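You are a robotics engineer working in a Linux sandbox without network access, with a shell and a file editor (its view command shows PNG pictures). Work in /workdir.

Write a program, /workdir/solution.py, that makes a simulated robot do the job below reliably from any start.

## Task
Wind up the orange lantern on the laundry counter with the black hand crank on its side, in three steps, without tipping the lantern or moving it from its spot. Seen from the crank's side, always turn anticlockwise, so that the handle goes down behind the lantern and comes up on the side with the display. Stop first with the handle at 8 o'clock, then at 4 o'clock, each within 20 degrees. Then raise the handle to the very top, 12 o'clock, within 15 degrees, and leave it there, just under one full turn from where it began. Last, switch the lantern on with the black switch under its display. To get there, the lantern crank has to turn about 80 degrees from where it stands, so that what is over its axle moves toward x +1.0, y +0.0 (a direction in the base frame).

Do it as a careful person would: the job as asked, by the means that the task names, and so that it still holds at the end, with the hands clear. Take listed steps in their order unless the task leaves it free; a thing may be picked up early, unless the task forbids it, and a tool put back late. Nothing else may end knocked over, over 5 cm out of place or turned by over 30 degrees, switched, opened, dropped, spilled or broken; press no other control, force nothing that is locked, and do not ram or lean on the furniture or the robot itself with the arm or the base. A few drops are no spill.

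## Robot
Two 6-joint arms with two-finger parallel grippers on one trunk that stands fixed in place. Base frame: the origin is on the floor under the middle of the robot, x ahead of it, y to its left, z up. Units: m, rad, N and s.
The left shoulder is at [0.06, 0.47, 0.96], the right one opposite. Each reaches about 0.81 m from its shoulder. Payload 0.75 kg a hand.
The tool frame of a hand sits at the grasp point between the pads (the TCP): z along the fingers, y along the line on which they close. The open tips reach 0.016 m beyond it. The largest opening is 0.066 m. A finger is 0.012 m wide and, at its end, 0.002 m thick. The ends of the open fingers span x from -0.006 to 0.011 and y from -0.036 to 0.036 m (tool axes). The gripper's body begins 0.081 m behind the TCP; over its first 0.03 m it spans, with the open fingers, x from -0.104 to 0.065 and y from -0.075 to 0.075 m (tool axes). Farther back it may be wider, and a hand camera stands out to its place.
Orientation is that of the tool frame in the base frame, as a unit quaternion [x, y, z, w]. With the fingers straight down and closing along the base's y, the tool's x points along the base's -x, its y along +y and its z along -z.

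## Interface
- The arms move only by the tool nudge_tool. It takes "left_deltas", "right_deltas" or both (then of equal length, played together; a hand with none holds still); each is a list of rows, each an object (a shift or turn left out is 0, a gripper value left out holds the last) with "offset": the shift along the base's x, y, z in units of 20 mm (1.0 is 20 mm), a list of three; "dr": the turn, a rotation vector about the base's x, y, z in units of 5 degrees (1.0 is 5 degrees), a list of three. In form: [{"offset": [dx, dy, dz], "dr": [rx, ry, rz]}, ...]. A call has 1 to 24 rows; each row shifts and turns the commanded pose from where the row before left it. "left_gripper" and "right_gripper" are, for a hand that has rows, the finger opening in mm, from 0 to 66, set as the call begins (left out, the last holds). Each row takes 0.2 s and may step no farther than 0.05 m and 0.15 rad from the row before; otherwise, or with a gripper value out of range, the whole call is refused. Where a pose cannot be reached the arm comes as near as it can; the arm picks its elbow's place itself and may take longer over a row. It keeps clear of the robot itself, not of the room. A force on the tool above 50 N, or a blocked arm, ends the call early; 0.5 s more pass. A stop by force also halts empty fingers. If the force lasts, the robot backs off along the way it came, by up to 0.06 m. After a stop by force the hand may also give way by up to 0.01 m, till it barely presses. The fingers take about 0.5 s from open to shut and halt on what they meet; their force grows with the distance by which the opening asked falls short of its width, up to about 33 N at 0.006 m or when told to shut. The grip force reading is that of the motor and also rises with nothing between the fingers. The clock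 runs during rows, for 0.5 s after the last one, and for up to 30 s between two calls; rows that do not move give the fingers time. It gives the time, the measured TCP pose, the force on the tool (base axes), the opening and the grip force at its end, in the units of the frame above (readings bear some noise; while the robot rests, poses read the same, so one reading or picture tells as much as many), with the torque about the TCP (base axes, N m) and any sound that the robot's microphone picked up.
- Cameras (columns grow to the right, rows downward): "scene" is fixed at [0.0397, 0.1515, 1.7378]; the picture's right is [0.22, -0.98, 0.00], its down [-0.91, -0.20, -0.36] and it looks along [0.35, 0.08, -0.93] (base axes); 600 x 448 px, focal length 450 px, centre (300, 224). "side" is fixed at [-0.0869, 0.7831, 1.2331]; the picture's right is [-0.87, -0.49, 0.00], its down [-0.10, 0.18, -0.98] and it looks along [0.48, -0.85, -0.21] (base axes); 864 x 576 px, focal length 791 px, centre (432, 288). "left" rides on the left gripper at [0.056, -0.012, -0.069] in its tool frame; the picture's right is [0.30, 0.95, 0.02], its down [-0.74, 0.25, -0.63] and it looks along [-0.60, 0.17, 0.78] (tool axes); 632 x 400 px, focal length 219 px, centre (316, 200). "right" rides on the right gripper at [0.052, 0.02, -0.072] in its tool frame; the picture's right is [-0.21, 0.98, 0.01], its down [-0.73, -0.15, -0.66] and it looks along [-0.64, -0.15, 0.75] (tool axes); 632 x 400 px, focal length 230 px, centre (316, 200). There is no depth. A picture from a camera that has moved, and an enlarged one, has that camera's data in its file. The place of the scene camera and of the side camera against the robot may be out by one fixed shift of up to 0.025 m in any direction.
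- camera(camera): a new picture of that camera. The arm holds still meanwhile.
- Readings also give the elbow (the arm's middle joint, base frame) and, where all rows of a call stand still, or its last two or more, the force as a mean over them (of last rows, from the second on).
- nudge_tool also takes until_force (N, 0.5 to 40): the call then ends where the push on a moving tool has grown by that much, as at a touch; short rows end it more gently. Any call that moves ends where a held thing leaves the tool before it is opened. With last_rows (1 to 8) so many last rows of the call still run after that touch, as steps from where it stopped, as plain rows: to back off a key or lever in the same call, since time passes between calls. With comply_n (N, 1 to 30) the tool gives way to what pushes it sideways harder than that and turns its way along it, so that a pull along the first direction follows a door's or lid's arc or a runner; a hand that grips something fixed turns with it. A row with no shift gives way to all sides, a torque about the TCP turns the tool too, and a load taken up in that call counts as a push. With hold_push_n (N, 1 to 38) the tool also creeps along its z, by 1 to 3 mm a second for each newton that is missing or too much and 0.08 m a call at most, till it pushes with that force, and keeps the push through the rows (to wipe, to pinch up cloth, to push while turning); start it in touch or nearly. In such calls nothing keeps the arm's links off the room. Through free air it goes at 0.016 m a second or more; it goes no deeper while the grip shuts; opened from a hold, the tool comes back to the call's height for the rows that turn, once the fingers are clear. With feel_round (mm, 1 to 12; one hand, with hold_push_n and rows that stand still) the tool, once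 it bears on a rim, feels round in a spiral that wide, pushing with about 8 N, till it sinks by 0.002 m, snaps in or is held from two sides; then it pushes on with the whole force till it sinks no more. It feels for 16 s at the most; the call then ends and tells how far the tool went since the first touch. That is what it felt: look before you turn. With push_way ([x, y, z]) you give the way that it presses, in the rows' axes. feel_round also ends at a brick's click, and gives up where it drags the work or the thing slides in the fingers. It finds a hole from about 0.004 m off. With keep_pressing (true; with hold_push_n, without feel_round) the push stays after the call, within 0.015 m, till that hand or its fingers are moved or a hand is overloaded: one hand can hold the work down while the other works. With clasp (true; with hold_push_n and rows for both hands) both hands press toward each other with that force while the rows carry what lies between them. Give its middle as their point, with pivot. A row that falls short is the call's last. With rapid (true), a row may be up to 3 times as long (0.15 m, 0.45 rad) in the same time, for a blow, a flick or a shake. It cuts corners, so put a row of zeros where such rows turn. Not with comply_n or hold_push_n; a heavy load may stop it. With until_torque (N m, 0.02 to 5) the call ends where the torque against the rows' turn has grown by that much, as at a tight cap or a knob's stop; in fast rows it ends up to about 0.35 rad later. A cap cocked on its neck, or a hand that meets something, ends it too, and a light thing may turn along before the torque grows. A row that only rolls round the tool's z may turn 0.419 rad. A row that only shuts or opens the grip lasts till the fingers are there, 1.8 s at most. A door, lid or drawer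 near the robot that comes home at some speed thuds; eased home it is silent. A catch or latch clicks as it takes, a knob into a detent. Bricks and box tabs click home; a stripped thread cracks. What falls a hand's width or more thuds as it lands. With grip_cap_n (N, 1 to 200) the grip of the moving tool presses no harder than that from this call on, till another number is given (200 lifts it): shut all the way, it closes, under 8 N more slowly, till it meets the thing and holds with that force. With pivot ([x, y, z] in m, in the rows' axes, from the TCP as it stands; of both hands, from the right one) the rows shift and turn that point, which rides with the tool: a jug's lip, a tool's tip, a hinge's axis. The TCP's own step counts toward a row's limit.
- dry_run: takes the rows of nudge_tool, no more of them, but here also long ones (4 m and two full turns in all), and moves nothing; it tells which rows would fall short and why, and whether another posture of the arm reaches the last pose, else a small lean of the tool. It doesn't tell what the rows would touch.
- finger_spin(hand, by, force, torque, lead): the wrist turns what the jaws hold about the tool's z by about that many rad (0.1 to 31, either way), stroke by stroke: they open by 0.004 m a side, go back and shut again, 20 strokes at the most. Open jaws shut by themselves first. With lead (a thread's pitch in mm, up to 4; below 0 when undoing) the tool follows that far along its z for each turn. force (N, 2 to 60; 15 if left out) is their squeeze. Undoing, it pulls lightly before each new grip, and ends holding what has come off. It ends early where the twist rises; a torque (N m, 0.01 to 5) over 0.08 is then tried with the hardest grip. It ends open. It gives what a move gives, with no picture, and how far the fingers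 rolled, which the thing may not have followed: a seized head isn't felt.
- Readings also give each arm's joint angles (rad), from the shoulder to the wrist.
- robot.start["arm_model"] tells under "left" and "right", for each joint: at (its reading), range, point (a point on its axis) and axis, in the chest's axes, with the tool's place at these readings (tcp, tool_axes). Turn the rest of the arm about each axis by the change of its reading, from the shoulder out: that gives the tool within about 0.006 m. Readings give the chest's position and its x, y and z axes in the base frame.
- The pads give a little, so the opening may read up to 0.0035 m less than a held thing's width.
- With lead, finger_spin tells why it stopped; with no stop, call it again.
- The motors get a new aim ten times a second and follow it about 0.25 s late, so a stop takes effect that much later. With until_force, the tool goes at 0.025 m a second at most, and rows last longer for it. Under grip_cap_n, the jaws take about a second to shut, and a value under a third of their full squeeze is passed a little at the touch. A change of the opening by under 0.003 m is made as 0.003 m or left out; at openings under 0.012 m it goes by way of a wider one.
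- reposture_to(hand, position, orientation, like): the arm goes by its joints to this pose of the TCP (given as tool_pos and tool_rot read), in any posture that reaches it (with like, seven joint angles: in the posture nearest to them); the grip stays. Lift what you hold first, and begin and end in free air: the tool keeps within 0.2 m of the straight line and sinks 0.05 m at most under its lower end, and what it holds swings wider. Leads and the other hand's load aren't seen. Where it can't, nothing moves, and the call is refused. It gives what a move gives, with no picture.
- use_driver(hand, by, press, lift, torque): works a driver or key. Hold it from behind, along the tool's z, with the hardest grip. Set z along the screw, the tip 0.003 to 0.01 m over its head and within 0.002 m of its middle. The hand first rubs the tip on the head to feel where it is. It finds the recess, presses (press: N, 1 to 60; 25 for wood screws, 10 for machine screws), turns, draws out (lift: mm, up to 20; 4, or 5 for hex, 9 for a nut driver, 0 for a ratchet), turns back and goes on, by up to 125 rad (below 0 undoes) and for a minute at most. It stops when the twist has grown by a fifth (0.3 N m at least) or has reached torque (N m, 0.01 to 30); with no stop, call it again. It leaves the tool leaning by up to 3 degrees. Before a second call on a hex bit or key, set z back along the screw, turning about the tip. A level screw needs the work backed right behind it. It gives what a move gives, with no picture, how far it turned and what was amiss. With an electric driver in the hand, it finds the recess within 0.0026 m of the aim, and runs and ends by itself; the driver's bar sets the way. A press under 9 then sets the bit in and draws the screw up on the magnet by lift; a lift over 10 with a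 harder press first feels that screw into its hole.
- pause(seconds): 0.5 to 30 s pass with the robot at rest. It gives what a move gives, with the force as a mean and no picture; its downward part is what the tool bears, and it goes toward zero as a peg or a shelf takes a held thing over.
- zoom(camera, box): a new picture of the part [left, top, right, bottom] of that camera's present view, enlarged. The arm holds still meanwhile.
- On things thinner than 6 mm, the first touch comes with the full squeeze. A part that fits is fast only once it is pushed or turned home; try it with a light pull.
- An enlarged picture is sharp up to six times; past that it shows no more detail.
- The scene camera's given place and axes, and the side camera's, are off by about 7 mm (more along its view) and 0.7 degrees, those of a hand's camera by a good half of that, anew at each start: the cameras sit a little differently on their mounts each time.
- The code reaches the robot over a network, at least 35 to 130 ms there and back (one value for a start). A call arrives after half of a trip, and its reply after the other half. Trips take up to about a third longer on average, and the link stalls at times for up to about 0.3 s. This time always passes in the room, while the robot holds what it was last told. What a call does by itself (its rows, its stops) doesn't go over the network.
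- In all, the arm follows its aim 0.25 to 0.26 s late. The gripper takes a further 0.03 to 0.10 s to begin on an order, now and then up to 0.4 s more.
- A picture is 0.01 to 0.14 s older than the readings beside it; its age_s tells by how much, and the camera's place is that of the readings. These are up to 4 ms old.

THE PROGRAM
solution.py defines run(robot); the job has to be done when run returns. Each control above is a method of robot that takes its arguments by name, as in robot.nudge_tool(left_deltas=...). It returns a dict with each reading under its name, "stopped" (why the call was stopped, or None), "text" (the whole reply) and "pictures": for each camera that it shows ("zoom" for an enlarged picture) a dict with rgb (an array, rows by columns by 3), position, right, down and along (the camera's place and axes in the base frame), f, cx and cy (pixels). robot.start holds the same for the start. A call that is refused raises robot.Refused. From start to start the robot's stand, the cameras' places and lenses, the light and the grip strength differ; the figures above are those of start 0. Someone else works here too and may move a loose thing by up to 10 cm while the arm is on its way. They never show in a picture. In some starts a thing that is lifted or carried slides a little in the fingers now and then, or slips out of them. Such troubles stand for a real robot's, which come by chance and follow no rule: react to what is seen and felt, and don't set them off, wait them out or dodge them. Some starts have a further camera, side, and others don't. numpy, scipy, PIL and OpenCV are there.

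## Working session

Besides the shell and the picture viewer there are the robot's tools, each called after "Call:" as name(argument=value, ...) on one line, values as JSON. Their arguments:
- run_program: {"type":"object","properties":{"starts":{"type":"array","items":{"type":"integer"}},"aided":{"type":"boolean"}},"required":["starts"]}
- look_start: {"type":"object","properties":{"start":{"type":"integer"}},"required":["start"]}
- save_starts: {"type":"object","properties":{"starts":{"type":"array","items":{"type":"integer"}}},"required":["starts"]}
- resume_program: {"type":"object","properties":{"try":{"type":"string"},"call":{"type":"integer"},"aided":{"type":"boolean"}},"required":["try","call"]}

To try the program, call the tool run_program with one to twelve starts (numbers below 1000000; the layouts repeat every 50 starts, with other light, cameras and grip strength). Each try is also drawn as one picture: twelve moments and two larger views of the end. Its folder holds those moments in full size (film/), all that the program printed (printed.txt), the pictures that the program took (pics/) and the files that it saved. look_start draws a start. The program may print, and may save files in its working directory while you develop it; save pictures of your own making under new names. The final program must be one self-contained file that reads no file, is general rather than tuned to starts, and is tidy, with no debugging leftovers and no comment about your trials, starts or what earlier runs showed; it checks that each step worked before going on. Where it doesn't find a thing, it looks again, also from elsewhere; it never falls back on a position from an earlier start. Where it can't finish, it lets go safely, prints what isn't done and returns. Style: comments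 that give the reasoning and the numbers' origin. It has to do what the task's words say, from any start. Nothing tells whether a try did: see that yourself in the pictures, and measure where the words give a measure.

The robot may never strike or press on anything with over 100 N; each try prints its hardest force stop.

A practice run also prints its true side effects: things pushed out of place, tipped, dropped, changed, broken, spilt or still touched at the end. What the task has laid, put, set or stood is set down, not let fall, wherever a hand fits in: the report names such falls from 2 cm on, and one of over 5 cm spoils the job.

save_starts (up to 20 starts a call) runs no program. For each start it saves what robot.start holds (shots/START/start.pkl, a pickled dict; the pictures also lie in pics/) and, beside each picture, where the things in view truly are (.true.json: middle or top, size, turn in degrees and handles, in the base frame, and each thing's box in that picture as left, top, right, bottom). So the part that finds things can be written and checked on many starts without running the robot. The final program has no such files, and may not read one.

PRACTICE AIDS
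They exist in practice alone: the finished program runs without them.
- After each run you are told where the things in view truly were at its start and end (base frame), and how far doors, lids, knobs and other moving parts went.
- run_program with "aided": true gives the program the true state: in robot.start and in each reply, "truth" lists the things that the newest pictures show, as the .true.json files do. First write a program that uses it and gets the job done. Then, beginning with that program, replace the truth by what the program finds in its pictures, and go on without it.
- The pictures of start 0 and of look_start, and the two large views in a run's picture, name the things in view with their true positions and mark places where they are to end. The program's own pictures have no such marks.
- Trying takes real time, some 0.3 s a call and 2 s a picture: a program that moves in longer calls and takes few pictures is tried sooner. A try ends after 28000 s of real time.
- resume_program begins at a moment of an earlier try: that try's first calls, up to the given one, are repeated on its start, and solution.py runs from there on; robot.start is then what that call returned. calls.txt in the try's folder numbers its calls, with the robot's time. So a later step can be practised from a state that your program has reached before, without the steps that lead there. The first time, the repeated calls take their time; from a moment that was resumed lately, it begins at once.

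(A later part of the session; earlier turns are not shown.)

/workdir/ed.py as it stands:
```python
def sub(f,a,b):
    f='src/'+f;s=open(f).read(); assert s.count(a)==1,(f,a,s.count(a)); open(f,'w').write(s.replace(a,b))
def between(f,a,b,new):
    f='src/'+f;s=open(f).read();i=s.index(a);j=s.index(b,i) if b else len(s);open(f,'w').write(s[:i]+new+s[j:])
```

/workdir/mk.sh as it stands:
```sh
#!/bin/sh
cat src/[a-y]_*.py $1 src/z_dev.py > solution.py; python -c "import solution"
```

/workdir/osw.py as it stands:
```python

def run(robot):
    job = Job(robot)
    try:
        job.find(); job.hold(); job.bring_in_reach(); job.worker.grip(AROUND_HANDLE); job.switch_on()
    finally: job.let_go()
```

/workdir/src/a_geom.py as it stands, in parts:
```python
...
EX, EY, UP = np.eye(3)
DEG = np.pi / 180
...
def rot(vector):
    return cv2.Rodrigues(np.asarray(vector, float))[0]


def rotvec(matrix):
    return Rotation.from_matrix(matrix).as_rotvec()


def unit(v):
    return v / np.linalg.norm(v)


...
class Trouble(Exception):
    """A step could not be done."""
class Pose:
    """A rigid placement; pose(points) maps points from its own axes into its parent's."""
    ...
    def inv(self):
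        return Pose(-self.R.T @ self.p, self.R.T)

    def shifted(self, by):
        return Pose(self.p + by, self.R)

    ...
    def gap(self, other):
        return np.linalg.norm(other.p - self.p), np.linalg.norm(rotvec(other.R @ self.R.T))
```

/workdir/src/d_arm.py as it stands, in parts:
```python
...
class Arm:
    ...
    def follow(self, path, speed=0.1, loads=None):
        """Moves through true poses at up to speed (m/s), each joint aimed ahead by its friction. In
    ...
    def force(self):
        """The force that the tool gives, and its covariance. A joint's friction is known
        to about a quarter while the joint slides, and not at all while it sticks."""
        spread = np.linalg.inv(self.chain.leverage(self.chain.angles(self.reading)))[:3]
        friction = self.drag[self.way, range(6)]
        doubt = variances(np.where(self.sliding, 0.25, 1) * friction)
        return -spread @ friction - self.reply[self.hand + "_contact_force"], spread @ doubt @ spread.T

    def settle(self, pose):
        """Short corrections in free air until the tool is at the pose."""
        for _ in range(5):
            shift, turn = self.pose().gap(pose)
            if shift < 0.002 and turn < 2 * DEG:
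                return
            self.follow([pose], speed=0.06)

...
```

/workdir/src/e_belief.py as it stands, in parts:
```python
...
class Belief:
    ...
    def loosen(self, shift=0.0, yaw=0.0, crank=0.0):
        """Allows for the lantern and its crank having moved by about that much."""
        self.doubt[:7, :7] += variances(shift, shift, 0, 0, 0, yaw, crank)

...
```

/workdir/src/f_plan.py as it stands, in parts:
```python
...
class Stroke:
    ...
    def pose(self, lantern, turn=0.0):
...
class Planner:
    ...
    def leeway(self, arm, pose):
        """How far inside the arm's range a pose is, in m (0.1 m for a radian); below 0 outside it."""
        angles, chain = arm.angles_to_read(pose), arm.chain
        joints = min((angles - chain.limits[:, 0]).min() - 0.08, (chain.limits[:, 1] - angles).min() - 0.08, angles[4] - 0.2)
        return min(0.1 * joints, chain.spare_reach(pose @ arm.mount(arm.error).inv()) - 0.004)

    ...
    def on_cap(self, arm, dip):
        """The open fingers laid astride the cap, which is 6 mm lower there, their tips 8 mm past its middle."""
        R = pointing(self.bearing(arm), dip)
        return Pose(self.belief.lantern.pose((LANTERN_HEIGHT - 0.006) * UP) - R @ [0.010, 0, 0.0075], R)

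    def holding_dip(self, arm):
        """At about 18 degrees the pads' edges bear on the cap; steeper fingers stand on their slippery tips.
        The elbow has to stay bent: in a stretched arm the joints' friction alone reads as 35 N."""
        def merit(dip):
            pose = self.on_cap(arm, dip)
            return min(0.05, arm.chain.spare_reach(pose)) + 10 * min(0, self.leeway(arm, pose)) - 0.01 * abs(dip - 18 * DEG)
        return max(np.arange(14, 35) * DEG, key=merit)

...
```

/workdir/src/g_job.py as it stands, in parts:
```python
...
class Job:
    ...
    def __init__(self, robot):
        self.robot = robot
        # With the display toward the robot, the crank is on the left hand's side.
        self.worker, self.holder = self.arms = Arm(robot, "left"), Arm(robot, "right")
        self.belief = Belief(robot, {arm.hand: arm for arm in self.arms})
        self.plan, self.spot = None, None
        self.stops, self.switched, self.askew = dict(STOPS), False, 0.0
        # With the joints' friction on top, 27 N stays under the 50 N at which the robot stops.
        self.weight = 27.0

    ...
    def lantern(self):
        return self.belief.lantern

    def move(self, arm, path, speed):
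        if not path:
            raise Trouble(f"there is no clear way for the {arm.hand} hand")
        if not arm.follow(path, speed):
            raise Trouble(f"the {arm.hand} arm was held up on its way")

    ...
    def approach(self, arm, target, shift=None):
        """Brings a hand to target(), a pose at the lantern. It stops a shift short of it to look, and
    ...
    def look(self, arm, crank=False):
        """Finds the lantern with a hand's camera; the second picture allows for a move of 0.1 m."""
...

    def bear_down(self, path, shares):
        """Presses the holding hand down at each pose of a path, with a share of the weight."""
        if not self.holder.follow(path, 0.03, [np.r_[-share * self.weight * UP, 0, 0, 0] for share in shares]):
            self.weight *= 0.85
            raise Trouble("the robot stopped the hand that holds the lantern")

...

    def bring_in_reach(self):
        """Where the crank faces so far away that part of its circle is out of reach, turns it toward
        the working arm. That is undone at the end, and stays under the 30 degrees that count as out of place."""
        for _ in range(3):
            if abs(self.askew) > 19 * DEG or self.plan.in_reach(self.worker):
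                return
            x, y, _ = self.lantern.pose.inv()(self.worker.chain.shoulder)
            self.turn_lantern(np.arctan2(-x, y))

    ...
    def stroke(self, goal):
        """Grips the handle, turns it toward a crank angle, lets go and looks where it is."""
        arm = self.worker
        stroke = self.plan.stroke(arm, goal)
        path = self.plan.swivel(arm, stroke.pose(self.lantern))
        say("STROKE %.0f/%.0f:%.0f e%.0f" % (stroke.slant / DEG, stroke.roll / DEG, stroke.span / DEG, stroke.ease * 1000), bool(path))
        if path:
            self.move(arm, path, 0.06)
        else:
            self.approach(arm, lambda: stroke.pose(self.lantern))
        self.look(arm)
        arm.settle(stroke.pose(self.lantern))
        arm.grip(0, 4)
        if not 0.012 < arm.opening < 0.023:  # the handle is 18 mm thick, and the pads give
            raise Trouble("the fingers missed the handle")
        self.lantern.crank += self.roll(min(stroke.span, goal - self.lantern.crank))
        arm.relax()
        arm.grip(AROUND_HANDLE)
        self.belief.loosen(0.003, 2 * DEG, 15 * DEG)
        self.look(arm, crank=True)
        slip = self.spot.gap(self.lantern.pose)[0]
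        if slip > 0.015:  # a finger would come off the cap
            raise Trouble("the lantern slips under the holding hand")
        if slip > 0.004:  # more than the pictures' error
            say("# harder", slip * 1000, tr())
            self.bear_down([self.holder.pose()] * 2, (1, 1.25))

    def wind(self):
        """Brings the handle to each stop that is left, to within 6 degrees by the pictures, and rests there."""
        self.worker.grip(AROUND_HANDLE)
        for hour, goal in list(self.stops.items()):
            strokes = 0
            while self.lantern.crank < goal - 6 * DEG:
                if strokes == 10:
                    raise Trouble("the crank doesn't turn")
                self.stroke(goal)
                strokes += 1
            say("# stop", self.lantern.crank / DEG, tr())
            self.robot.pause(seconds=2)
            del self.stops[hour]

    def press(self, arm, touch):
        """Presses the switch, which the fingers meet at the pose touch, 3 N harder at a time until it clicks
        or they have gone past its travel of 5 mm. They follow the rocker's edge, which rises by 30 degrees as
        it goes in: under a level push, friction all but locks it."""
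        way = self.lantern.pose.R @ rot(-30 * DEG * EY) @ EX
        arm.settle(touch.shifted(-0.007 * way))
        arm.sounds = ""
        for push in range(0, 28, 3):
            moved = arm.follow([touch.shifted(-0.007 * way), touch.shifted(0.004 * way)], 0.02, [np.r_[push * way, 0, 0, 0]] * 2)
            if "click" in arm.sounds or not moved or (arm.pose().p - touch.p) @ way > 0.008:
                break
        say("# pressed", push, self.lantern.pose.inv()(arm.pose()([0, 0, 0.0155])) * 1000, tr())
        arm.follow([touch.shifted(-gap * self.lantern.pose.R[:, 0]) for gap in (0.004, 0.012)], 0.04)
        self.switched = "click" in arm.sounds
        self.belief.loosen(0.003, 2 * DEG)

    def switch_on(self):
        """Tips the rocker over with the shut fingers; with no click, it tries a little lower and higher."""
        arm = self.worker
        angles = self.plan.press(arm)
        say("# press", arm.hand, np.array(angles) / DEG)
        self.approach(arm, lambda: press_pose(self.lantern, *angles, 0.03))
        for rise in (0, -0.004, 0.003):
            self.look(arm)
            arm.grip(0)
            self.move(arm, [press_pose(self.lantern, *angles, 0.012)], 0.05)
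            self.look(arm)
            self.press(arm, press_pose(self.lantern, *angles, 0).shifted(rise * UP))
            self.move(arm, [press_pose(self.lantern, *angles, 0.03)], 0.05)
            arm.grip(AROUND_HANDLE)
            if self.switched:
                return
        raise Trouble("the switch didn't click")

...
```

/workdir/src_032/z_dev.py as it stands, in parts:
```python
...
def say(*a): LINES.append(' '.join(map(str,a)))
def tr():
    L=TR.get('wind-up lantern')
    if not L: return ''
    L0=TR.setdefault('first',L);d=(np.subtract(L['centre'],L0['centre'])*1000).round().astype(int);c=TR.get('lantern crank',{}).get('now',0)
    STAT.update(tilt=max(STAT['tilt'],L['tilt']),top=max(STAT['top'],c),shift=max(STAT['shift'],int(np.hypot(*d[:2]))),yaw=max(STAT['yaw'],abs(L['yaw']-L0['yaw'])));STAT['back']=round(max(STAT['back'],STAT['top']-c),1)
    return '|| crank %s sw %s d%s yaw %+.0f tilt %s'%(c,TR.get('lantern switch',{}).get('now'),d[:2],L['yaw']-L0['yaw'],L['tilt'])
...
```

```bash
cd /workdir && cat src/f_plan.py; for s in 13 7 8 18; do echo == $s; sed -n '/# press /,$p' runs/036_start$s/trace.txt | cut -c1-170 | grep -v '^   pic' | head -42; done | head -80
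```

```text
# ---------------------------------------------------------------- planning

WIDE, AROUND_HANDLE = 0.066, 0.040  # finger openings
FINGERTIP = np.array([0.003, 0, 0.0155])
PADS = np.array([0.002, 0, -0.003])  # where the handle's axis is to cross the fingers


@lru_cache
def hand_balls(opening):
    """Balls (x, y, z, radius) that fill a hand, in its tool's axes, as measured on the gripper."""
    balls = [[0.056, y, -0.077, 0.016] for y in (-0.014, 0.014)]  # camera
    balls += [[0, 0, z, 0.036] for z in (-0.11, -0.14, -0.17, -0.2)]  # motor and wrist
    for side in (-1, 1):
        for t in (0, 0.12, 0.25, 0.4, 0.6, 0.8, 1):  # finger
            balls += [[x, side * (opening / 2 + y), 0.0155 - 0.069 * t, 0]
                      for x in (-0.0025 - 0.024 * t, 0.0083 + 0.022 * t) for y in (0.006 * t, 0.001 + 0.028 * t)]
        balls += [[x, side * y, z, 0.011] for x in (-0.012, 0.012) for y in (0.025, 0.045, 0.066) for z in (-0.076, -0.09)]  # rail
        balls += [[x, side * 0.008, z, 0.019] for x, z in ((-0.098, -0.102), (-0.08, -0.114))]  # bracket
    return np.array(balls)


def pointing(azimuth, dip):
    """The tool's axes with its fingers toward an azimuth, dipped below level, its camera underneath."""
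    return rot(azimuth * UP) @ rot((np.pi / 2 + dip) * EY)


class Stroke:
    """One grip on the handle, and the angle (span) through which it turns the crank. The fingers slant
    from the handle's axis; they come from above at roll 0, and from the display's side at 90 degrees."""

    GRIPS = list(product(np.arange(26, 79, 4) * DEG, np.arange(-50, 121, 4) * DEG))

    def __init__(self, slant, roll, span=0.0):
        self.slant, self.roll, self.span = slant, roll, span

    def pose(self, lantern, turn=0.0):
        # The handle doesn't spin on its lever, so the hand rolls with it, and a little ahead: the pads'
        # friction then gives about half of the crank's torque, where it would otherwise add as much.
        R = rot((1.05 * turn + min(turn, 4 * DEG) - self.roll) * EY) @ pointing(-np.pi / 2, self.slant)
        # 11 mm in from the handle's end, which keeps the fingertips 6 mm off the lever.
        handle = AXLE_HEIGHT * UP + rot((lantern.crank + turn) * EY) @ [0, 0.076, CRANK_RADIUS]
        return lantern.pose @ Pose(handle - R @ PADS, R)


def press_pose(lantern, swing, dip, bank, gap):
    """The end of the shut fingers a gap before the top edge of the switched-off rocker, where it takes
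    the least force. The end is 11 mm high, so it meets the rocker even if it is 5 mm too high or too low."""
    R = pointing(swing, dip) @ rot(bank * UP)
    edge = ROCKER_PIVOT + rot(-ROCKER_THROW * EY) @ [-0.0045, 0, 0.0133]
    return lantern.pose @ Pose(edge - gap * EX - R @ [0, 0, 0.0155], R)


class Planner:
    """Chooses poses and ways that the arms reach and that keep them clear of everything."""

    def __init__(self, belief, corner):
        self.belief, self.corner = belief, corner

    def leeway(self, arm, pose):
        """How far inside the arm's range a pose is, in m (0.1 m for a radian); below 0 outside it."""
        angles, chain = arm.angles_to_read(pose), arm.chain
        joints = min((angles - chain.limits[:, 0]).min() - 0.08, (chain.limits[:, 1] - angles).min() - 0.08, angles[4] - 0.2)
        return min(0.1 * joints, chain.spare_reach(pose @ arm.mount(arm.error).inv()) - 0.004)

    def clearance(self, arm, pose, opening, touching=()):
        """The room to spare round a hand and its arm, in m, but for the parts that it is to touch."""
        lantern, balls = self.belief.lantern, hand_balls(opening)
        centres, radii = pose(balls[:, :3]), balls[:, 3]
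        # Past the counter's edges a hand may dip a little lower than its top.
        x, y, _ = self.corner.inv()(centres).T
        free = centres[:, 2] - lantern.pose.p[2] + np.clip(np.maximum(-x, y) - 0.01, 0, 0.02)
        for solid, place in lantern.parts():
            if solid not in touching:
                free = np.minimum(free, solid.distance(place.inv()(centres)))
        for other in self.belief.arms.values():
            if other is not arm:
                theirs = hand_balls(other.opening)
                free = np.minimum(free, (cdist(centres, other.pose()(theirs[:, :3])) - theirs[:, 3]).min(1) - 0.014)
                # The robot itself keeps a hand away from where the other wrist is aimed, lower while that one presses.
                free = np.minimum(free, cdist(centres, other.aim(np.outer([-0.14, -0.18, -0.22], UP))).min(1) - 0.06)
        # An error of a few degrees moves a part the more, the farther it is from the fingertips.
        return (free - radii - 0.002 - 0.06 * np.linalg.norm(balls[:, :3], axis=1)).min()

    def elbow_room(self, arm, pose):
        """How far an arm is from the space past the counter's left end, where a drying rack stands. Its top
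        bar, 0.41 m above the counter, begins 0.07 m before the corner and 0.265 m to its left; below,
        it slopes away. The arm is filled with balls 0.06 m wide, two abreast at the elbow's housing."""
        frames = arm.chain.frames(arm.chain.angles(pose))
        upper = frames[1](block((-0.06, 0), (-0.03, 0.03), (0.3,)))
        fore = frames[2](np.vstack([block((0,), (-0.015, 0.015), (0.05, 0.25)), block((0,), (0,), (0.1, 0.15, 0.2))]))
        x, y, z = self.corner.inv()(np.vstack([upper, fore, pose(block((-0.08, 0.05), (-0.05, 0.05), (-0.09,))), pose.p])).T
        gaps = np.array([-0.07 - x, 0.93 * (0.265 - y) + 0.38 * (0.41 - z)])
        return (np.linalg.norm(np.maximum(gaps, 0), axis=0) + np.minimum(gaps.max(0), 0)).min() - 0.045

    def ease(self, arm, poses, opening, touching=()):
        """The least room of any kind over some poses; more than 12 mm is no better. The rack's place is
        known only half as well as the others, so its room counts half."""
        least = min([0.012] + [self.leeway(arm, pose) for pose in poses])
        for pose in poses:
            if least > -0.004:
                least = min(least, self.clearance(arm, pose, opening, touching), self.elbow_room(arm, pose) / 2)
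        return least

    def smooth(self, arm, poses):
        """A jump of the angles is a joint's end, or the wrist whipping through its straight posture."""
        return abs(np.diff([arm.angles_to_read(pose) for pose in poses], axis=0)).max() < 0.45

    def route(self, arm, goal):
        """Poses from where the hand is to a goal in free air, or None: straight if that keeps 0.02 m
        of room, else by the joints in a bow. Near an end that has less room, it only has to gain room."""
        def room(pose):
            return np.array([self.clearance(arm, pose, arm.opening), self.elbow_room(arm, pose), 3 * self.leeway(arm, pose)])

        def lack(poses, wanted=(0.02, 0.02, 0), gain=0.15):
            wants = [np.min([wanted] + [has + gain * np.linalg.norm(pose.p - p) for p, has in ends], axis=0) for pose in poses]
            return np.maximum(np.subtract(wants, [room(pose) for pose in poses]), 0).ravel()

        def bowed(shape):
            bow = (1 - t) * chain.angles(start) + t * chain.angles(goal) + np.sin(np.pi * t) * shape[:6]
            bow[:, :3] += np.sin(2 * np.pi * t) * shape[6:]
            return [chain.tool(angles) for angles in bow]

        def clear(poses):
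            between = [one.toward(other, share) for one, other in zip(poses, poses[1:]) for share in np.arange(0, 1, 0.125)]
            return lack(between, (0.004, 0, 0), 0).max() < 0.004

        chain, start = arm.chain, arm.pose()
        ends = [(pose.p, room(pose) - 0.002) for pose in (start, goal)]
        turn = abs(chain.angles(goal) - chain.angles(start)).max()
        if turn > 4.7:  # no room to unwind the wrist on the way
            return None
        t = np.sin(np.linspace(0, np.pi / 2, 5 + int(8 * turn)))[:, None] ** 2  # short steps at the ends, where it is tight
        straight = [start.toward(goal, share) for share in t[:, 0]]
        if self.smooth(arm, straight) and lack(straight).max() < 0.002 and clear(straight):
            return straight[1:]
        # The search begins with no bow, then with the shoulder or the elbow raised.
        best = np.inf, None
        for joints in ((0, 0, 0), (0, -0.5, 0), (-0.2, 0, -0.5)):
            shape = np.r_[joints, np.zeros(6)] + 0.01
            found = least_squares(lambda shape: np.r_[lack(bowed(shape)), 0.004 * shape], shape, max_nfev=15, x_scale=0.2)
            worst = found.fun[:-len(shape)].max()
            if worst < best[0] and clear(bowed(found.x)):
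                best = worst, bowed(found.x)[1:]
            if best[0] < 0.004:
                break
        return best[1]

    def swivel(self, arm, goal):
        """Poses that roll the open fingers round the handle to a new grip, or None. On the way the fingers may
        slant more or less, whichever gives the most room."""
        start, grip = arm.pose(), Pose(PADS)
        if np.linalg.norm(start(PADS) - goal(PADS)) > 0.025:
            return None
        shares = np.linspace(0, 1, 3 + int(start.gap(goal)[1] / 0.1))
        ways = [[(start @ grip).toward(goal @ grip, t) @ Pose(R=rot(bow * np.sin(np.pi * t) * EY)) @ grip.inv() for t in shares]
                for bow in np.array([0, -8, 8, -16, 16, -24, 24]) * DEG]
        eases = [self.ease(arm, way[1:-1], AROUND_HANDLE, (LEVER,)) if self.smooth(arm, way) else -1 for way in ways]
        return ways[np.argmax(np.round(eases, 3))][1:] if max(eases) > -0.004 else None

    def way_out(self, arm, pose):
        """A shift of 0.05 m, in the tool's axes, that takes a hand from a pose at the lantern into free air."""
        def merit(shift):
            poses = [pose @ Pose(share * shift) for share in (0.2, 0.5, 1)]
            room = sum(min(0.025, self.clearance(arm, each, arm.opening)) for each in poses)
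            return room + 10 * min(0, self.leeway(arm, poses[-1]), self.elbow_room(arm, poses[-1]) / 2 - 0.005)
        return max((rot(angle * DEG * EY) @ (-0.05 * UP) for angle in (0, -20, 20, -40, 40, -60, 60)), key=merit)

    def bearing(self, arm):
        x, y, _ = self.belief.lantern.pose.p - arm.chain.shoulder
        return np.arctan2(y, x)

    def viewpoints(self, arm):
        """Poses that show the whole lantern between and past the open fingers, the best first."""
        lantern, lens = self.belief.lantern, self.belief.brackets[arm.hand].p
        found = []
        for swing, dip in product((0, -20, 20, -40, 40), (58, 68, 48)):
            R = pointing(self.bearing(arm) + swing * DEG, dip * DEG)
            pose = Pose(lantern.pose(0.14 * UP) - R @ (lens + 0.26 * unit(FINGERTIP - lens)), R)
            sees_crank = -R[:, 2] @ lantern.pose.R[:, 1] if arm.hand == "left" else 0
            if self.leeway(arm, pose) > 0 and min(self.clearance(arm, pose, WIDE), self.elbow_room(arm, pose) / 3) > 0.01:
                found.append((sees_crank - abs(swing) / 200 - abs(dip - 58) / 50, pose))
        return [pose for _, pose in sorted(found, key=lambda entry: -entry[0])]

    def on_cap(self, arm, dip):
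        """The open fingers laid astride the cap, which is 6 mm lower there, their tips 8 mm past its middle."""
        R = pointing(self.bearing(arm), dip)
        return Pose(self.belief.lantern.pose((LANTERN_HEIGHT - 0.006) * UP) - R @ [0.010, 0, 0.0075], R)

    def holding_dip(self, arm):
        """At about 18 degrees the pads' edges bear on the cap; steeper fingers stand on their slippery tips.
        The elbow has to stay bent: in a stretched arm the joints' friction alone reads as 35 N."""
        def merit(dip):
            pose = self.on_cap(arm, dip)
            return min(0.05, arm.chain.spare_reach(pose)) + 10 * min(0, self.leeway(arm, pose)) - 0.01 * abs(dip - 18 * DEG)
        return max(np.arange(14, 35) * DEG, key=merit)

    def in_reach(self, arm):
        """Whether there is room for a short stroke all along the rest of the handle's circle."""
        def room(lantern, grip):
            return self.ease(arm, [Stroke(*grip).pose(lantern, turn * DEG) for turn in (0, 6, 12)], AROUND_HANDLE, CRANK)
        now = self.belief.lantern
        return all(any(room(Lantern(now.pose, crank), grip) > 0.001 for grip in Stroke.GRIPS)
                   for crank in np.arange(now.crank, 345 * DEG, 20 * DEG))

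    def stroke(self, arm, goal):
        """The next stroke toward a crank angle. Where the arm can't roll through the whole step,
        the step is shared out evenly over as few grips as will do."""
        lantern, left = self.belief.lantern, goal - self.belief.lantern.crank
        # The wrist should stay near where it is, and near a grip from above, which the circle's bottom needs.
        near = [arm.angles_to_read(pose) for pose in (arm.pose(), Stroke(45 * DEG, 20 * DEG).pose(lantern))]
        best = -np.inf, None
        for slant, roll in Stroke.GRIPS:
            stroke = Stroke(slant, roll)
            angles, ease = arm.angles_to_read(stroke.pose(lantern)), np.inf
            cost = 0.006 * abs(slant - 45 * DEG) + 0.0015 * abs(angles - near).max(1).sum()
            for turn in np.linspace(0, left, int(left / (4 * DEG)) + 2):
                pose = stroke.pose(lantern, turn)
                before, angles = angles, arm.angles_to_read(pose)
                ease = min(ease, self.ease(arm, [pose], AROUND_HANDLE, CRANK))
                if ease < -0.003 or abs(angles - before).max() > 0.45:
                    break
                # Twice the span is worth 10 mm of room, but never the last of it.
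                span = left / np.ceil(left / (turn + 1e-6))
                merit = 0.01 * np.log(span) + 0.7 * ease + 4 * min(ease, 0) - cost
                if turn > 0 and merit > best[0]:
                    best = merit, Stroke(slant, roll, span)
                    best[1].ease = ease
        if not best[1]:
            raise Trouble("no grip on the handle is within reach")
        return best[1]

    def press(self, arm):
        """The swing, dip and bank of the hand for the switch: as square on to it as there is room for."""
        def merit(angles):
            poses = [press_pose(self.belief.lantern, *angles, gap) for gap in (0.02, 0.05)]
            near = press_pose(self.belief.lantern, *angles, -0.012)
            ease = min(self.ease(arm, poses, 0), self.ease(arm, [near], 0, (ROCKER, BODY)))
            return ease + 4 * min(ease, 0) - np.square(angles) @ [0.012, 0.012, 0.008]
        return max(product(np.arange(-60, 61, 10) * DEG, np.arange(15, 46, 5) * DEG, np.arange(-45, 46, 15) * DEG), key=merit)
== 13
# press left [ 0. 20.  0.]
 37.4 l 23  err [ 0.3 -0.3  0.6] [-0.2  0.5 -0. ] F [ 2 -1  5] w 0.04 || crank 40.1 sw -10.0 d[ 1 -3] yaw +15 tilt 0
 40.4 l 8  err [-0.6 -1.4 -0. ] [-0.   0.4 -0.3] F [-9 14  2] w 0.04 || crank 40.1 sw -10.0 d[ 1 -3] yaw +15 tilt 0
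 42.5 l 3 {'left_gripper': 0} err [ 0.  -1.6 -1. ] [-0.2  0.2 -0.1] F [-7 11  2] w 0.0 || crank 40.1 sw -10.0 d[ 1 -3] yaw +15 tilt 0
 43.7 l 3  err [ 0.1  1.  -0.8] [-0.2  0.2 -0.2] F [-9 14  2] w 0.0 || crank 40.1 sw -10.0 d[ 1 -3] yaw +15 tilt 0
 45.5 l 2  err [-0.7 -0.1 -1.7] [0.3 0.3 0. ] F [-8 15  3] w 0.0 || crank 40.1 sw -10.0 d[ 1 -3] yaw +15 tilt 0
 46.7 l 3  err [-6.3 -1.5 -5.2] [ 0.3  0.6 -0.5] F [-17  19   2] w 0.0 || crank 40.1 sw -9.4 d[ 3 -6] yaw +15 tilt 0
 47.6 l 2  err [-4.3 -2.8 -0.8] [-0.  -0.1 -0.4] F [-12  14   4] w 0.0 || crank 40.1 sw -9.3 d[ 4 -7] yaw +15 tilt 0
 48.6 l 2  err [-3.3 -2.6  0.5] [-0.1 -0.1 -0.3] F [-12  12   1] w 0.0 || crank 40.1 sw -9.3 d[ 4 -7] yaw +15 tilt 0
 49.6 l 2  err [-2.4 -3.5  2.8] [-0.4 -0.5 -0.3] F [-10   9   1] w 0.0 || crank 40.1 sw -9.2 d[ 5 -7] yaw +15 tilt 0
 50.5 l 2  err [ 0.1 -2.6  4.4] [-0.5 -0.7 -0.2] F [-9  6 -1] w 0.0 || crank 40.1 sw -9.3 d[ 5 -8] yaw +15 tilt 0
 51.5 l 2  err [ 1.9 -1.8  5.4] [-0.4 -0.9 -0. ] F [-12   8  -3] w 0.0 || crank 40.1 sw -9.2 d[ 6 -9] yaw +15 tilt 0
# pressed 15 [-48.6  -0.3  64.9] || crank 40.1 sw -9.2 d[ 6 -9] yaw +15 tilt 0
 53.0 l 5  err [ 1.5  0.5 -3.7] [ 0.  -0.2  0. ] F [ 11 -15  -6] w 0.0 || crank 40.1 sw -10.0 d[ 6 -9] yaw +15 tilt 0
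 54.2 l 3  err [ 0.3 -0.2 -0.2] [-0.  -0.1  0. ] F [  9 -16  -6] w 0.0 || crank 40.1 sw -10.0 d[ 6 -8] yaw +15 tilt 0
 55.6 l 3 {'left_gripper': 40.0} err [-0.2  0.1  0.6] [-0.  -0.3 -0.1] F [  9 -16  -7] w 0.04 || crank 40.1 sw -10.0 d[ 6 -8] yaw +15 tilt 0
 57.9 l 3 {'left_gripper': 0} err [-1.1  1.7  0.1] [ 0.3 -0.2  0.2] F [  7 -12  -8] w 0.0 || crank 40.1 sw -10.0 d[ 6 -8] yaw +15 tilt 0
 59.5 l 5  err [0.1 0.3 0.3] [-0.2  0.   0.4] F [-10  15   3] w 0.0 || crank 40.1 sw -10.0 d[ 6 -8] yaw +15 tilt 0
 61.3 l 2  err [-1.2  1.1  0.4] [-0.   0.1 -0.2] F [-10  14   4] w 0.0 || crank 40.1 sw -10.0 d[ 6 -8] yaw +15 tilt 0
 62.4 l 3  err [-6.3 -2.8 -8.2] [ 0.4  0.8 -0.7] F [-21  22   1] w 0.0 || crank 40.1 sw -9.6 d[  8 -11] yaw +15 tilt 0
 63.4 l 2  err [-6.1 -3.5 -6.9] [ 0.5  0.8 -0.8] F [-18  22   1] w 0.0 || crank 40.1 sw -9.5 d[  9 -11] yaw +15 tilt 0
 64.4 l 2  err [-5.4 -4.5 -4.9] [ 0.5  0.4 -1. ] F [-18  20   2] w 0.0 || crank 40.1 sw -9.2 d[ 10 -12] yaw +15 tilt 0
 65.3 l 2  err [-4.6 -4.9 -3.1] [ 0.4  0.5 -0.8] F [-18  20  -2] w 0.0 || crank 40.2 sw -8.9 d[ 11 -13] yaw +15 tilt 0
NOTE None {'heard': 'click'}
 66.3 l 2  err [ 2.4 -3.1  2.9] [-0.2 -0.4 -0.1] F [-10  10  -2] w 0.0 || crank 40.2 sw 10.0 d[ 11 -13] yaw +15 tilt 0
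# pressed 12 [-47.5  -1.1  58.3] || crank 40.2 sw 10.0 d[ 11 -13] yaw +15 tilt 0
 67.9 l 5  err [ 0.6 -0.8 -1.6] [ 0.5 -0.2 -0. ] F [ 11 -17  -5] w 0.0 || crank 40.2 sw 10.0 d[  8 -10] yaw +15 tilt 0
 69.0 l 3  err [-0.1 -0.4  0.5] [ 0.2  0.  -0. ] F [ 10 -16  -7] w 0.0 || crank 40.2 sw 10.0 d[  8 -10] yaw +15 tilt 0
 70.6 l 3 {'left_gripper': 40.0} err [-0.2 -0.8  0.8] [-0.1  0.1 -0.1] F [  9 -16  -6] w 0.04 || crank 40.2 sw 10.0 d[  8 -10] yaw +15 tilt 0
 72.1 l 4  err [-0.6 -1.1  1. ] [-0.3  0.1 -0.2] F [ 0  0 -3] w 0.04 || crank 40.2 sw 10.0 d[  8 -10] yaw +15 tilt 0
 77.2 l 22  err [ 1.  -0.2  2. ] [-0.1 -0.1  0.3] F [-15  19 -13] w 0.04 || crank 40.2 sw 10.0 d[  8 -10] yaw +15 tilt 0
 78.6 r 4  err [ 4.3 -3.6  0.1] [-0.5 -0.  -0.5] F [ 1 -2 -2] w 0.066 || crank 40.2 sw 10.0 d[ 5 -7] yaw +15 tilt 0
 80.8 r 8  err [ 1.2  1.1 -2.8] [-0.5  0.1  0.2] F [  0   1 -10] w 0.066 || crank 40.2 sw 10.0 d[ 5 -7] yaw +15 tilt 0
 83.6 r 11  err [ 0.1 -0.9  1.5] [-0.2 -0.2 -0.3] F [10  8  2] w 0.066 || crank 40.2 sw 10.0 d[ 5 -7] yaw +15 tilt 0
== 7
# press left [-50.  15. -30.]
 33.5 l 25  err [-0.8 -0.7 -1.4] [-0.3  0.3  0.1] F [-6 20  3] w 0.0399 || crank 40.0 sw -10.0 d[0 0] yaw +0 tilt 0
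 36.5 l 8  err [-0.1 -0.9 -0.6] [-0.2 -0.  -0.2] F [-8 21  3] w 0.0399 || crank 40.0 sw -10.0 d[0 0] yaw +0 tilt 0
 38.8 l 3 {'left_gripper': 0} err [ 1.8 -1.7 -1.3] [-0.1 -0.4 -0.4] F [-8 19  3] w 0.0 || crank 40.0 sw -10.0 d[0 0] yaw +0 tilt 0
 40.1 l 4  err [-0.1 -0.1 -8.1] [0.5 0.5 0.1] F [  5 -18  -7] w 0.0 || crank 40.0 sw -10.0 d[0 0] yaw +0 tilt 0
 41.9 l 2  err [-0.2 -0.  -2.4] [-0.1  0.2  0.4] F [  7 -22  -8] w 0.0 || crank 40.0 sw -10.0 d[0 0] yaw +0 tilt 0
 42.8 l 2  err [-0.5  0.5 -1.9] [ 0.2 -0.2 -0.1] F [  7 -23  -7] w 0.0 || crank 40.0 sw -10.0 d[0 0] yaw +0 tilt 0
 43.8 l 2  err [-0.5  0.4 -0.7] [ 0.1  0.1 -0. ] F [-2  0 -9] w 0.0 || crank 40.0 sw -10.0 d[0 0] yaw +0 tilt 0
 45.0 l 3  err [-3.  -4.4  4.3] [-0.5 -0.3 -0.6] F [  5 -23  -4] w 0.0 || crank 40.0 sw -9.9 d[0 0] yaw +0 tilt 0
 46.2 l 2  err [ 1.9 -0.9  7.9] [-0.6 -0.6 -0.5] F [  2 -12  -3] w 0.0 || crank 40.0 sw -9.8 d[0 0] yaw +0 tilt 0
# pressed 3 [-51.   -2.2  67.4] || crank 40.0 sw -9.8 d[0 0] yaw +0 tilt 0
 47.9 l 6  err [0.5 0.4 2.8] [-0.4 -0.1 -0. ] F [-5 20  2] w 0.0 || crank 40.0 sw -10.0 d[0 0] yaw +0 tilt 0
 49.1 l 3  err [0.3 0.5 0.8] [-0.4 -0.1 -0.1] F [-5 21  3] w 0.0 || crank 40.0 sw -10.0 d[0 0] yaw +0 tilt 0
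 50.7 l 3 {'left_gripper': 40.0} err [0.2 0.5 0.5] [ 0.   0.2 -0.1] F [-6 20  3] w 0.0399 || crank 40.0 sw -10.0 d[0 0] yaw +0 tilt 0
 53.0 l 3 {'left_gripper': 0} err [ 0.3  0.8 -0.2] [ 0.1  0.2 -0. ] F [-6 20  2] w 0.0 || crank 40.0 sw -10.0 d[0 0] yaw +0 tilt 0
 54.3 l 4  err [-0.4  0.3 -2.4] [0.4 0.4 0.2] F [  6 -23  -6] w 0.0 || crank 40.0 sw -10.0 d[0 0] yaw +0 tilt 0
 56.1 l 2  err [0.8 0.4 0.1] [-0.2 -0.  -0.1] F [  7 -23  -7] w 0.0 || crank 40.0 sw -10.0 d[0 0] yaw +0 tilt 0
 57.3 l 3  err [-5.4 -7.2 -2.2] [ 0.   0.2 -1. ] F [  5 -26  -8] w 0.0 || crank 40.0 sw -9.7 d[0 0] yaw +0 tilt 0
 58.2 l 2  err [-5.7 -6.9 -1. ] [ 0.2  0.2 -1.2] F [  0 -20  -9] w 0.0 || crank 40.0 sw -9.5 d[0 0] yaw +0 tilt 0
 59.2 l 2  err [-5.5 -7.5 -0.4] [ 0.1  0.1 -1.2] F [ -2 -16 -10] w 0.0 || crank 40.0 sw -9.3 d[0 0] yaw +0 tilt 0
 60.2 l 2  err [-5.5 -7.4  0.1] [ 0.3 -0.  -1.2] F [ -4 -16 -12] w 0.0 || crank 40.0 sw -9.0 d[0 0] yaw +0 tilt 0
NOTE None {'heard': 'click'}
 61.1 l 2  err [ 2.  -0.7 12.3] [-0.7 -0.9 -0.2] F [  2 -21  -7] w 0.0 || crank 40.0 sw 10.0 d[0 0] yaw +0 tilt 0
# pressed 12 [-50.7  -2.1  67.8] || crank 40.0 sw 10.0 d[0 0] yaw +0 tilt 0
 63.3 l 8  err [-0.4 -0.1  0.9] [-0.1  0.   0.2] F [-6 20  3] w 0.0 || crank 40.0 sw 10.0 d[0 0] yaw +0 tilt 0
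 64.5 l 3  err [ 0.9 -0.   1.1] [ 0.1 -0.2  0.1] F [-5 22  3] w 0.0 || crank 40.0 sw 10.0 d[0 0] yaw +0 tilt 0
 66.1 l 3 {'left_gripper': 40.0} err [ 0.7 -0.   0.9] [ 0.  -0.1  0.1] F [-6 20  3] w 0.0399 || crank 40.0 sw 10.0 d[0 0] yaw +0 tilt 0
 67.4 l 4  err [0.4 0.2 0.7] [ 0.3 -0.  -0. ] F [-2  8 -2] w 0.0399 || crank 40.0 sw 10.0 d[0 0] yaw +0 tilt 0
 69.6 l 8  err [ 0.2 -0.8 -0.5] [ 0.   0.1 -0.1] F [  7 -22  -6] w 0.0399 || crank 40.0 sw 10.0 d[0 0] yaw +0 tilt 0
 76.8 l 24  err [-0.9  0.7  7.7] [-0.9 -0.3 -0.2] F [ 11 -13  10] w 0.0399 || crank 40.0 sw 10.0 d[-1  0] yaw +0 tilt 0
 78.2 r 4  err [ 2.   0.1 -1.5] [ 0.2 -0.2 -0.1] F [-10 -11  -7] w 0.0659 || crank 40.0 sw 10.0 d[-1  0] yaw +0 tilt 0
 80.5 r 9  err [ 1.7  2.2 -5.5] [-0.5  0.5 -0.1] F [ -1  -1 -11] w 0.0659 || crank 40.0 sw 10.0 d[-1  0] yaw +0 tilt 0
 83.4 r 11  err [ 0.4 -0.6  5.3] [ 0.5 -0.6 -0.1] F [ 3  2 -7] w 0.0659 || crank 40.0 sw 10.0 d[-1  0] yaw +0 tilt 0
== 8
# press left [-20.  20. -30.]
 36.7 l 30  err [-0.7  0.1 -3.5] [-0.2  0.4  0. ] F [-2 30  0] w 0.0401 || crank 40.0 sw -10.0 d[0 0] yaw +0 tilt 0
 39.9 l 9  err [  0.6  -0.3 -10.1] [ 0.9  0.7 -0.4] F [  4 -32  -5] w 0.0401 || crank 40.0 sw -10.0 d[0 0] yaw +0 tilt 0
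 42.1 l 3 {'left_gripper': 0} err [  1.5   0.9 -11.4] [ 0.9  0.5 -0.3] F [  4 -32  -5] w 0.0 || crank 40.0 sw -10.0 d[0 0] yaw +0 tilt 0
 43.2 l 3  err [-0.2 -0.3 -3.4] [0.1 0.1 0.1] F [  3 -29  -4] w 0.0 || crank 40.0 sw -10.0 d[0 0] yaw +0 tilt 0
 45.0 l 2  err [ 0.6  0.5 -2. ] [ 0.2  0.3 -0.1] F [  4 -27  -5] w 0.0 || crank 40.0 sw -10.0 d[0 0] yaw +0 tilt 0
 45.9 l 2  err [ 1.4 -0.2  3.2] [-0.4 -0.3  0.4] F [-1  4 -6] w 0.0 || crank 40.0 sw -10.0 d[0 0] yaw +0 tilt 0
 46.9 l 2  err [ 1.1  0.7 -0.3] [ 0.  -0.2  0.1] F [  5 -28  -4] w 0.0 || crank 40.0 sw -10.0 d[0 0] yaw +0 tilt 0
 48.0 l 3  err [-5.  -3.2 -0.8] [-0.   0.  -0.6] F [  3 -28  -6] w 0.0 || crank 40.0 sw -9.8 d[0 0] yaw +0 tilt 0
 49.0 l 2  err [-4.5 -2.8  0.5] [-0.1 -0.  -0.7] F [-4  0 -7] w 0.0 || crank 40.0 sw -9.7 d[0 0] yaw +0 tilt 0
```

```bash
cd /workdir && rm -rf src_036 && cp -r src src_036 && cat > e1.py <<'E'
from ed import *
g='g_job.py'
sub(g,"self.plan, self.spot = None, None","self.plan, self.dip = None, None")
between(g,"    def bear_down(","    def bring_in_reach(",'''    def bear_down(self, path, shares, aside=0.0):
        """Presses the holding hand down at each pose of a path with a share of the weight, and aside with a force."""
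        if not self.holder.follow(path, 0.03, [np.r_[aside - share * self.weight * UP, 0, 0, 0] for share in shares]):
            self.weight *= 0.85
            raise Trouble("the robot stopped the hand that holds the lantern")

    def seat(self):
        return self.plan.on_cap(self.holder, self.dip)

    def check_hold(self):
        """15 mm aside a finger comes off the cap, and with nothing under it the hand sinks by 60 mm."""
        say("# seat", (self.holder.pose().p - self.seat().p) * 1000, tr())
        if self.holder.pose().gap(self.seat())[0] > 0.015:
            raise Trouble("the holding hand is off the cap")

    def hold(self):
        """Presses the lantern onto the counter by its cap. It is too wide for the fingers
        anywhere, and the 10 N that the crank takes would tip it or push it away."""
        arm, self.dip = self.holder, self.plan.holding_dip(self.holder)
        # The hand comes in level: from higher up, its camera would look past the cap.
        self.approach(arm, lambda: self.seat().shifted(0.02 * UP), rot(-self.dip * EY) @ (-0.05 * UP))
        self.look(arm)
        above = self.seat().shifted(0.01 * UP)
        self.move(arm, [above], 0.03)
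        self.bear_down([above] + [self.seat()] * 4, (0, 0.15, 0.4, 0.7, 1))
        say("# held", self.dip / DEG, arm.reply["right_contact_force"], "gap", arm.reading.gap(arm.aim)[0])
        self.check_hold()

    def turn_lantern(self, by):
        """Turns the lantern on its spot with the holding hand, by 8 degrees at the most, and looks how far it went."""
        spot, seat, by = self.lantern.pose, self.holder.pose(), np.clip(by, -8 * DEG, 8 * DEG)
        places = [spot @ Pose(R=rot(share * by * UP)) for share in (0, 0.5, 1)]
        path = [place @ spot.inv() @ seat for place in places]
        if self.plan.leeway(self.holder, path[-1]) < 0:
            return
        self.bear_down(path, (1, 1, 1))
        self.lantern.pose = places[-1]
        self.belief.loosen(0.003, 4 * DEG)
        self.look(self.worker)
        self.askew += rotvec(spot.R.T @ self.lantern.pose.R)[2]
        say("# turned", self.askew / DEG, tr())

''')
between(g,"        slip = self.spot.gap","    def wind(",'''        self.check_hold()

''')
between(g,"    def press(","    def switch_on(",'''    def press(self, arm, touch):
        """Presses the switch, which the fingers meet at the pose touch, 3 N harder at a time until it clicks
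        or they have gone past its travel of 5 mm. The rocker's edge rises by 30 degrees as it goes in; the push
        rises by half of that, or the fingers would slide off. The holding hand takes up part of the push, as much as
        it can without tipping the lantern."""
        back, seat = self.lantern.pose.R[:, 0], self.holder.pose()
        way = unit(back + np.tan(15 * DEG) * UP)
        arm.settle(touch.shifted(-0.007 * way))
        arm.sounds = ""
        for push in range(0, 28, 3):
            self.bear_down([seat] * 2, (1, 1), -(3 + push / 3) * back)
            depth = min(push / 3 - 1, 4) / 1000
            moved = arm.follow([touch.shifted(-0.007 * way), touch.shifted(depth * way)], 0.02, [np.r_[push * way, 0, 0, 0]] * 2)
            self.switched = "click" in arm.sounds + self.holder.sounds
            if self.switched or not moved or (arm.pose().p - touch.p) @ way > 0.008:
                break
        say("# pressed", push, self.lantern.pose.inv()(arm.pose()([0, 0, 0.0155])) * 1000, tr())
        self.bear_down([seat] * 2, (1, 1))
        arm.follow([touch.shifted(-gap * back) for gap in (0.004, 0.012)], 0.04)
        self.switched = "click" in arm.sounds + self.holder.sounds
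        self.belief.loosen(0.003, 2 * DEG)

''')
sub(g,'''        arm.sounds = ""
''','''        arm.sounds = self.holder.sounds = ""
''')
sub(g,"(0, -0.004, 0.003)","(-0.0025, -0.005, 0.001)")
E
python e1.py && ./mk.sh osw.py
```

```text
(no output)
```

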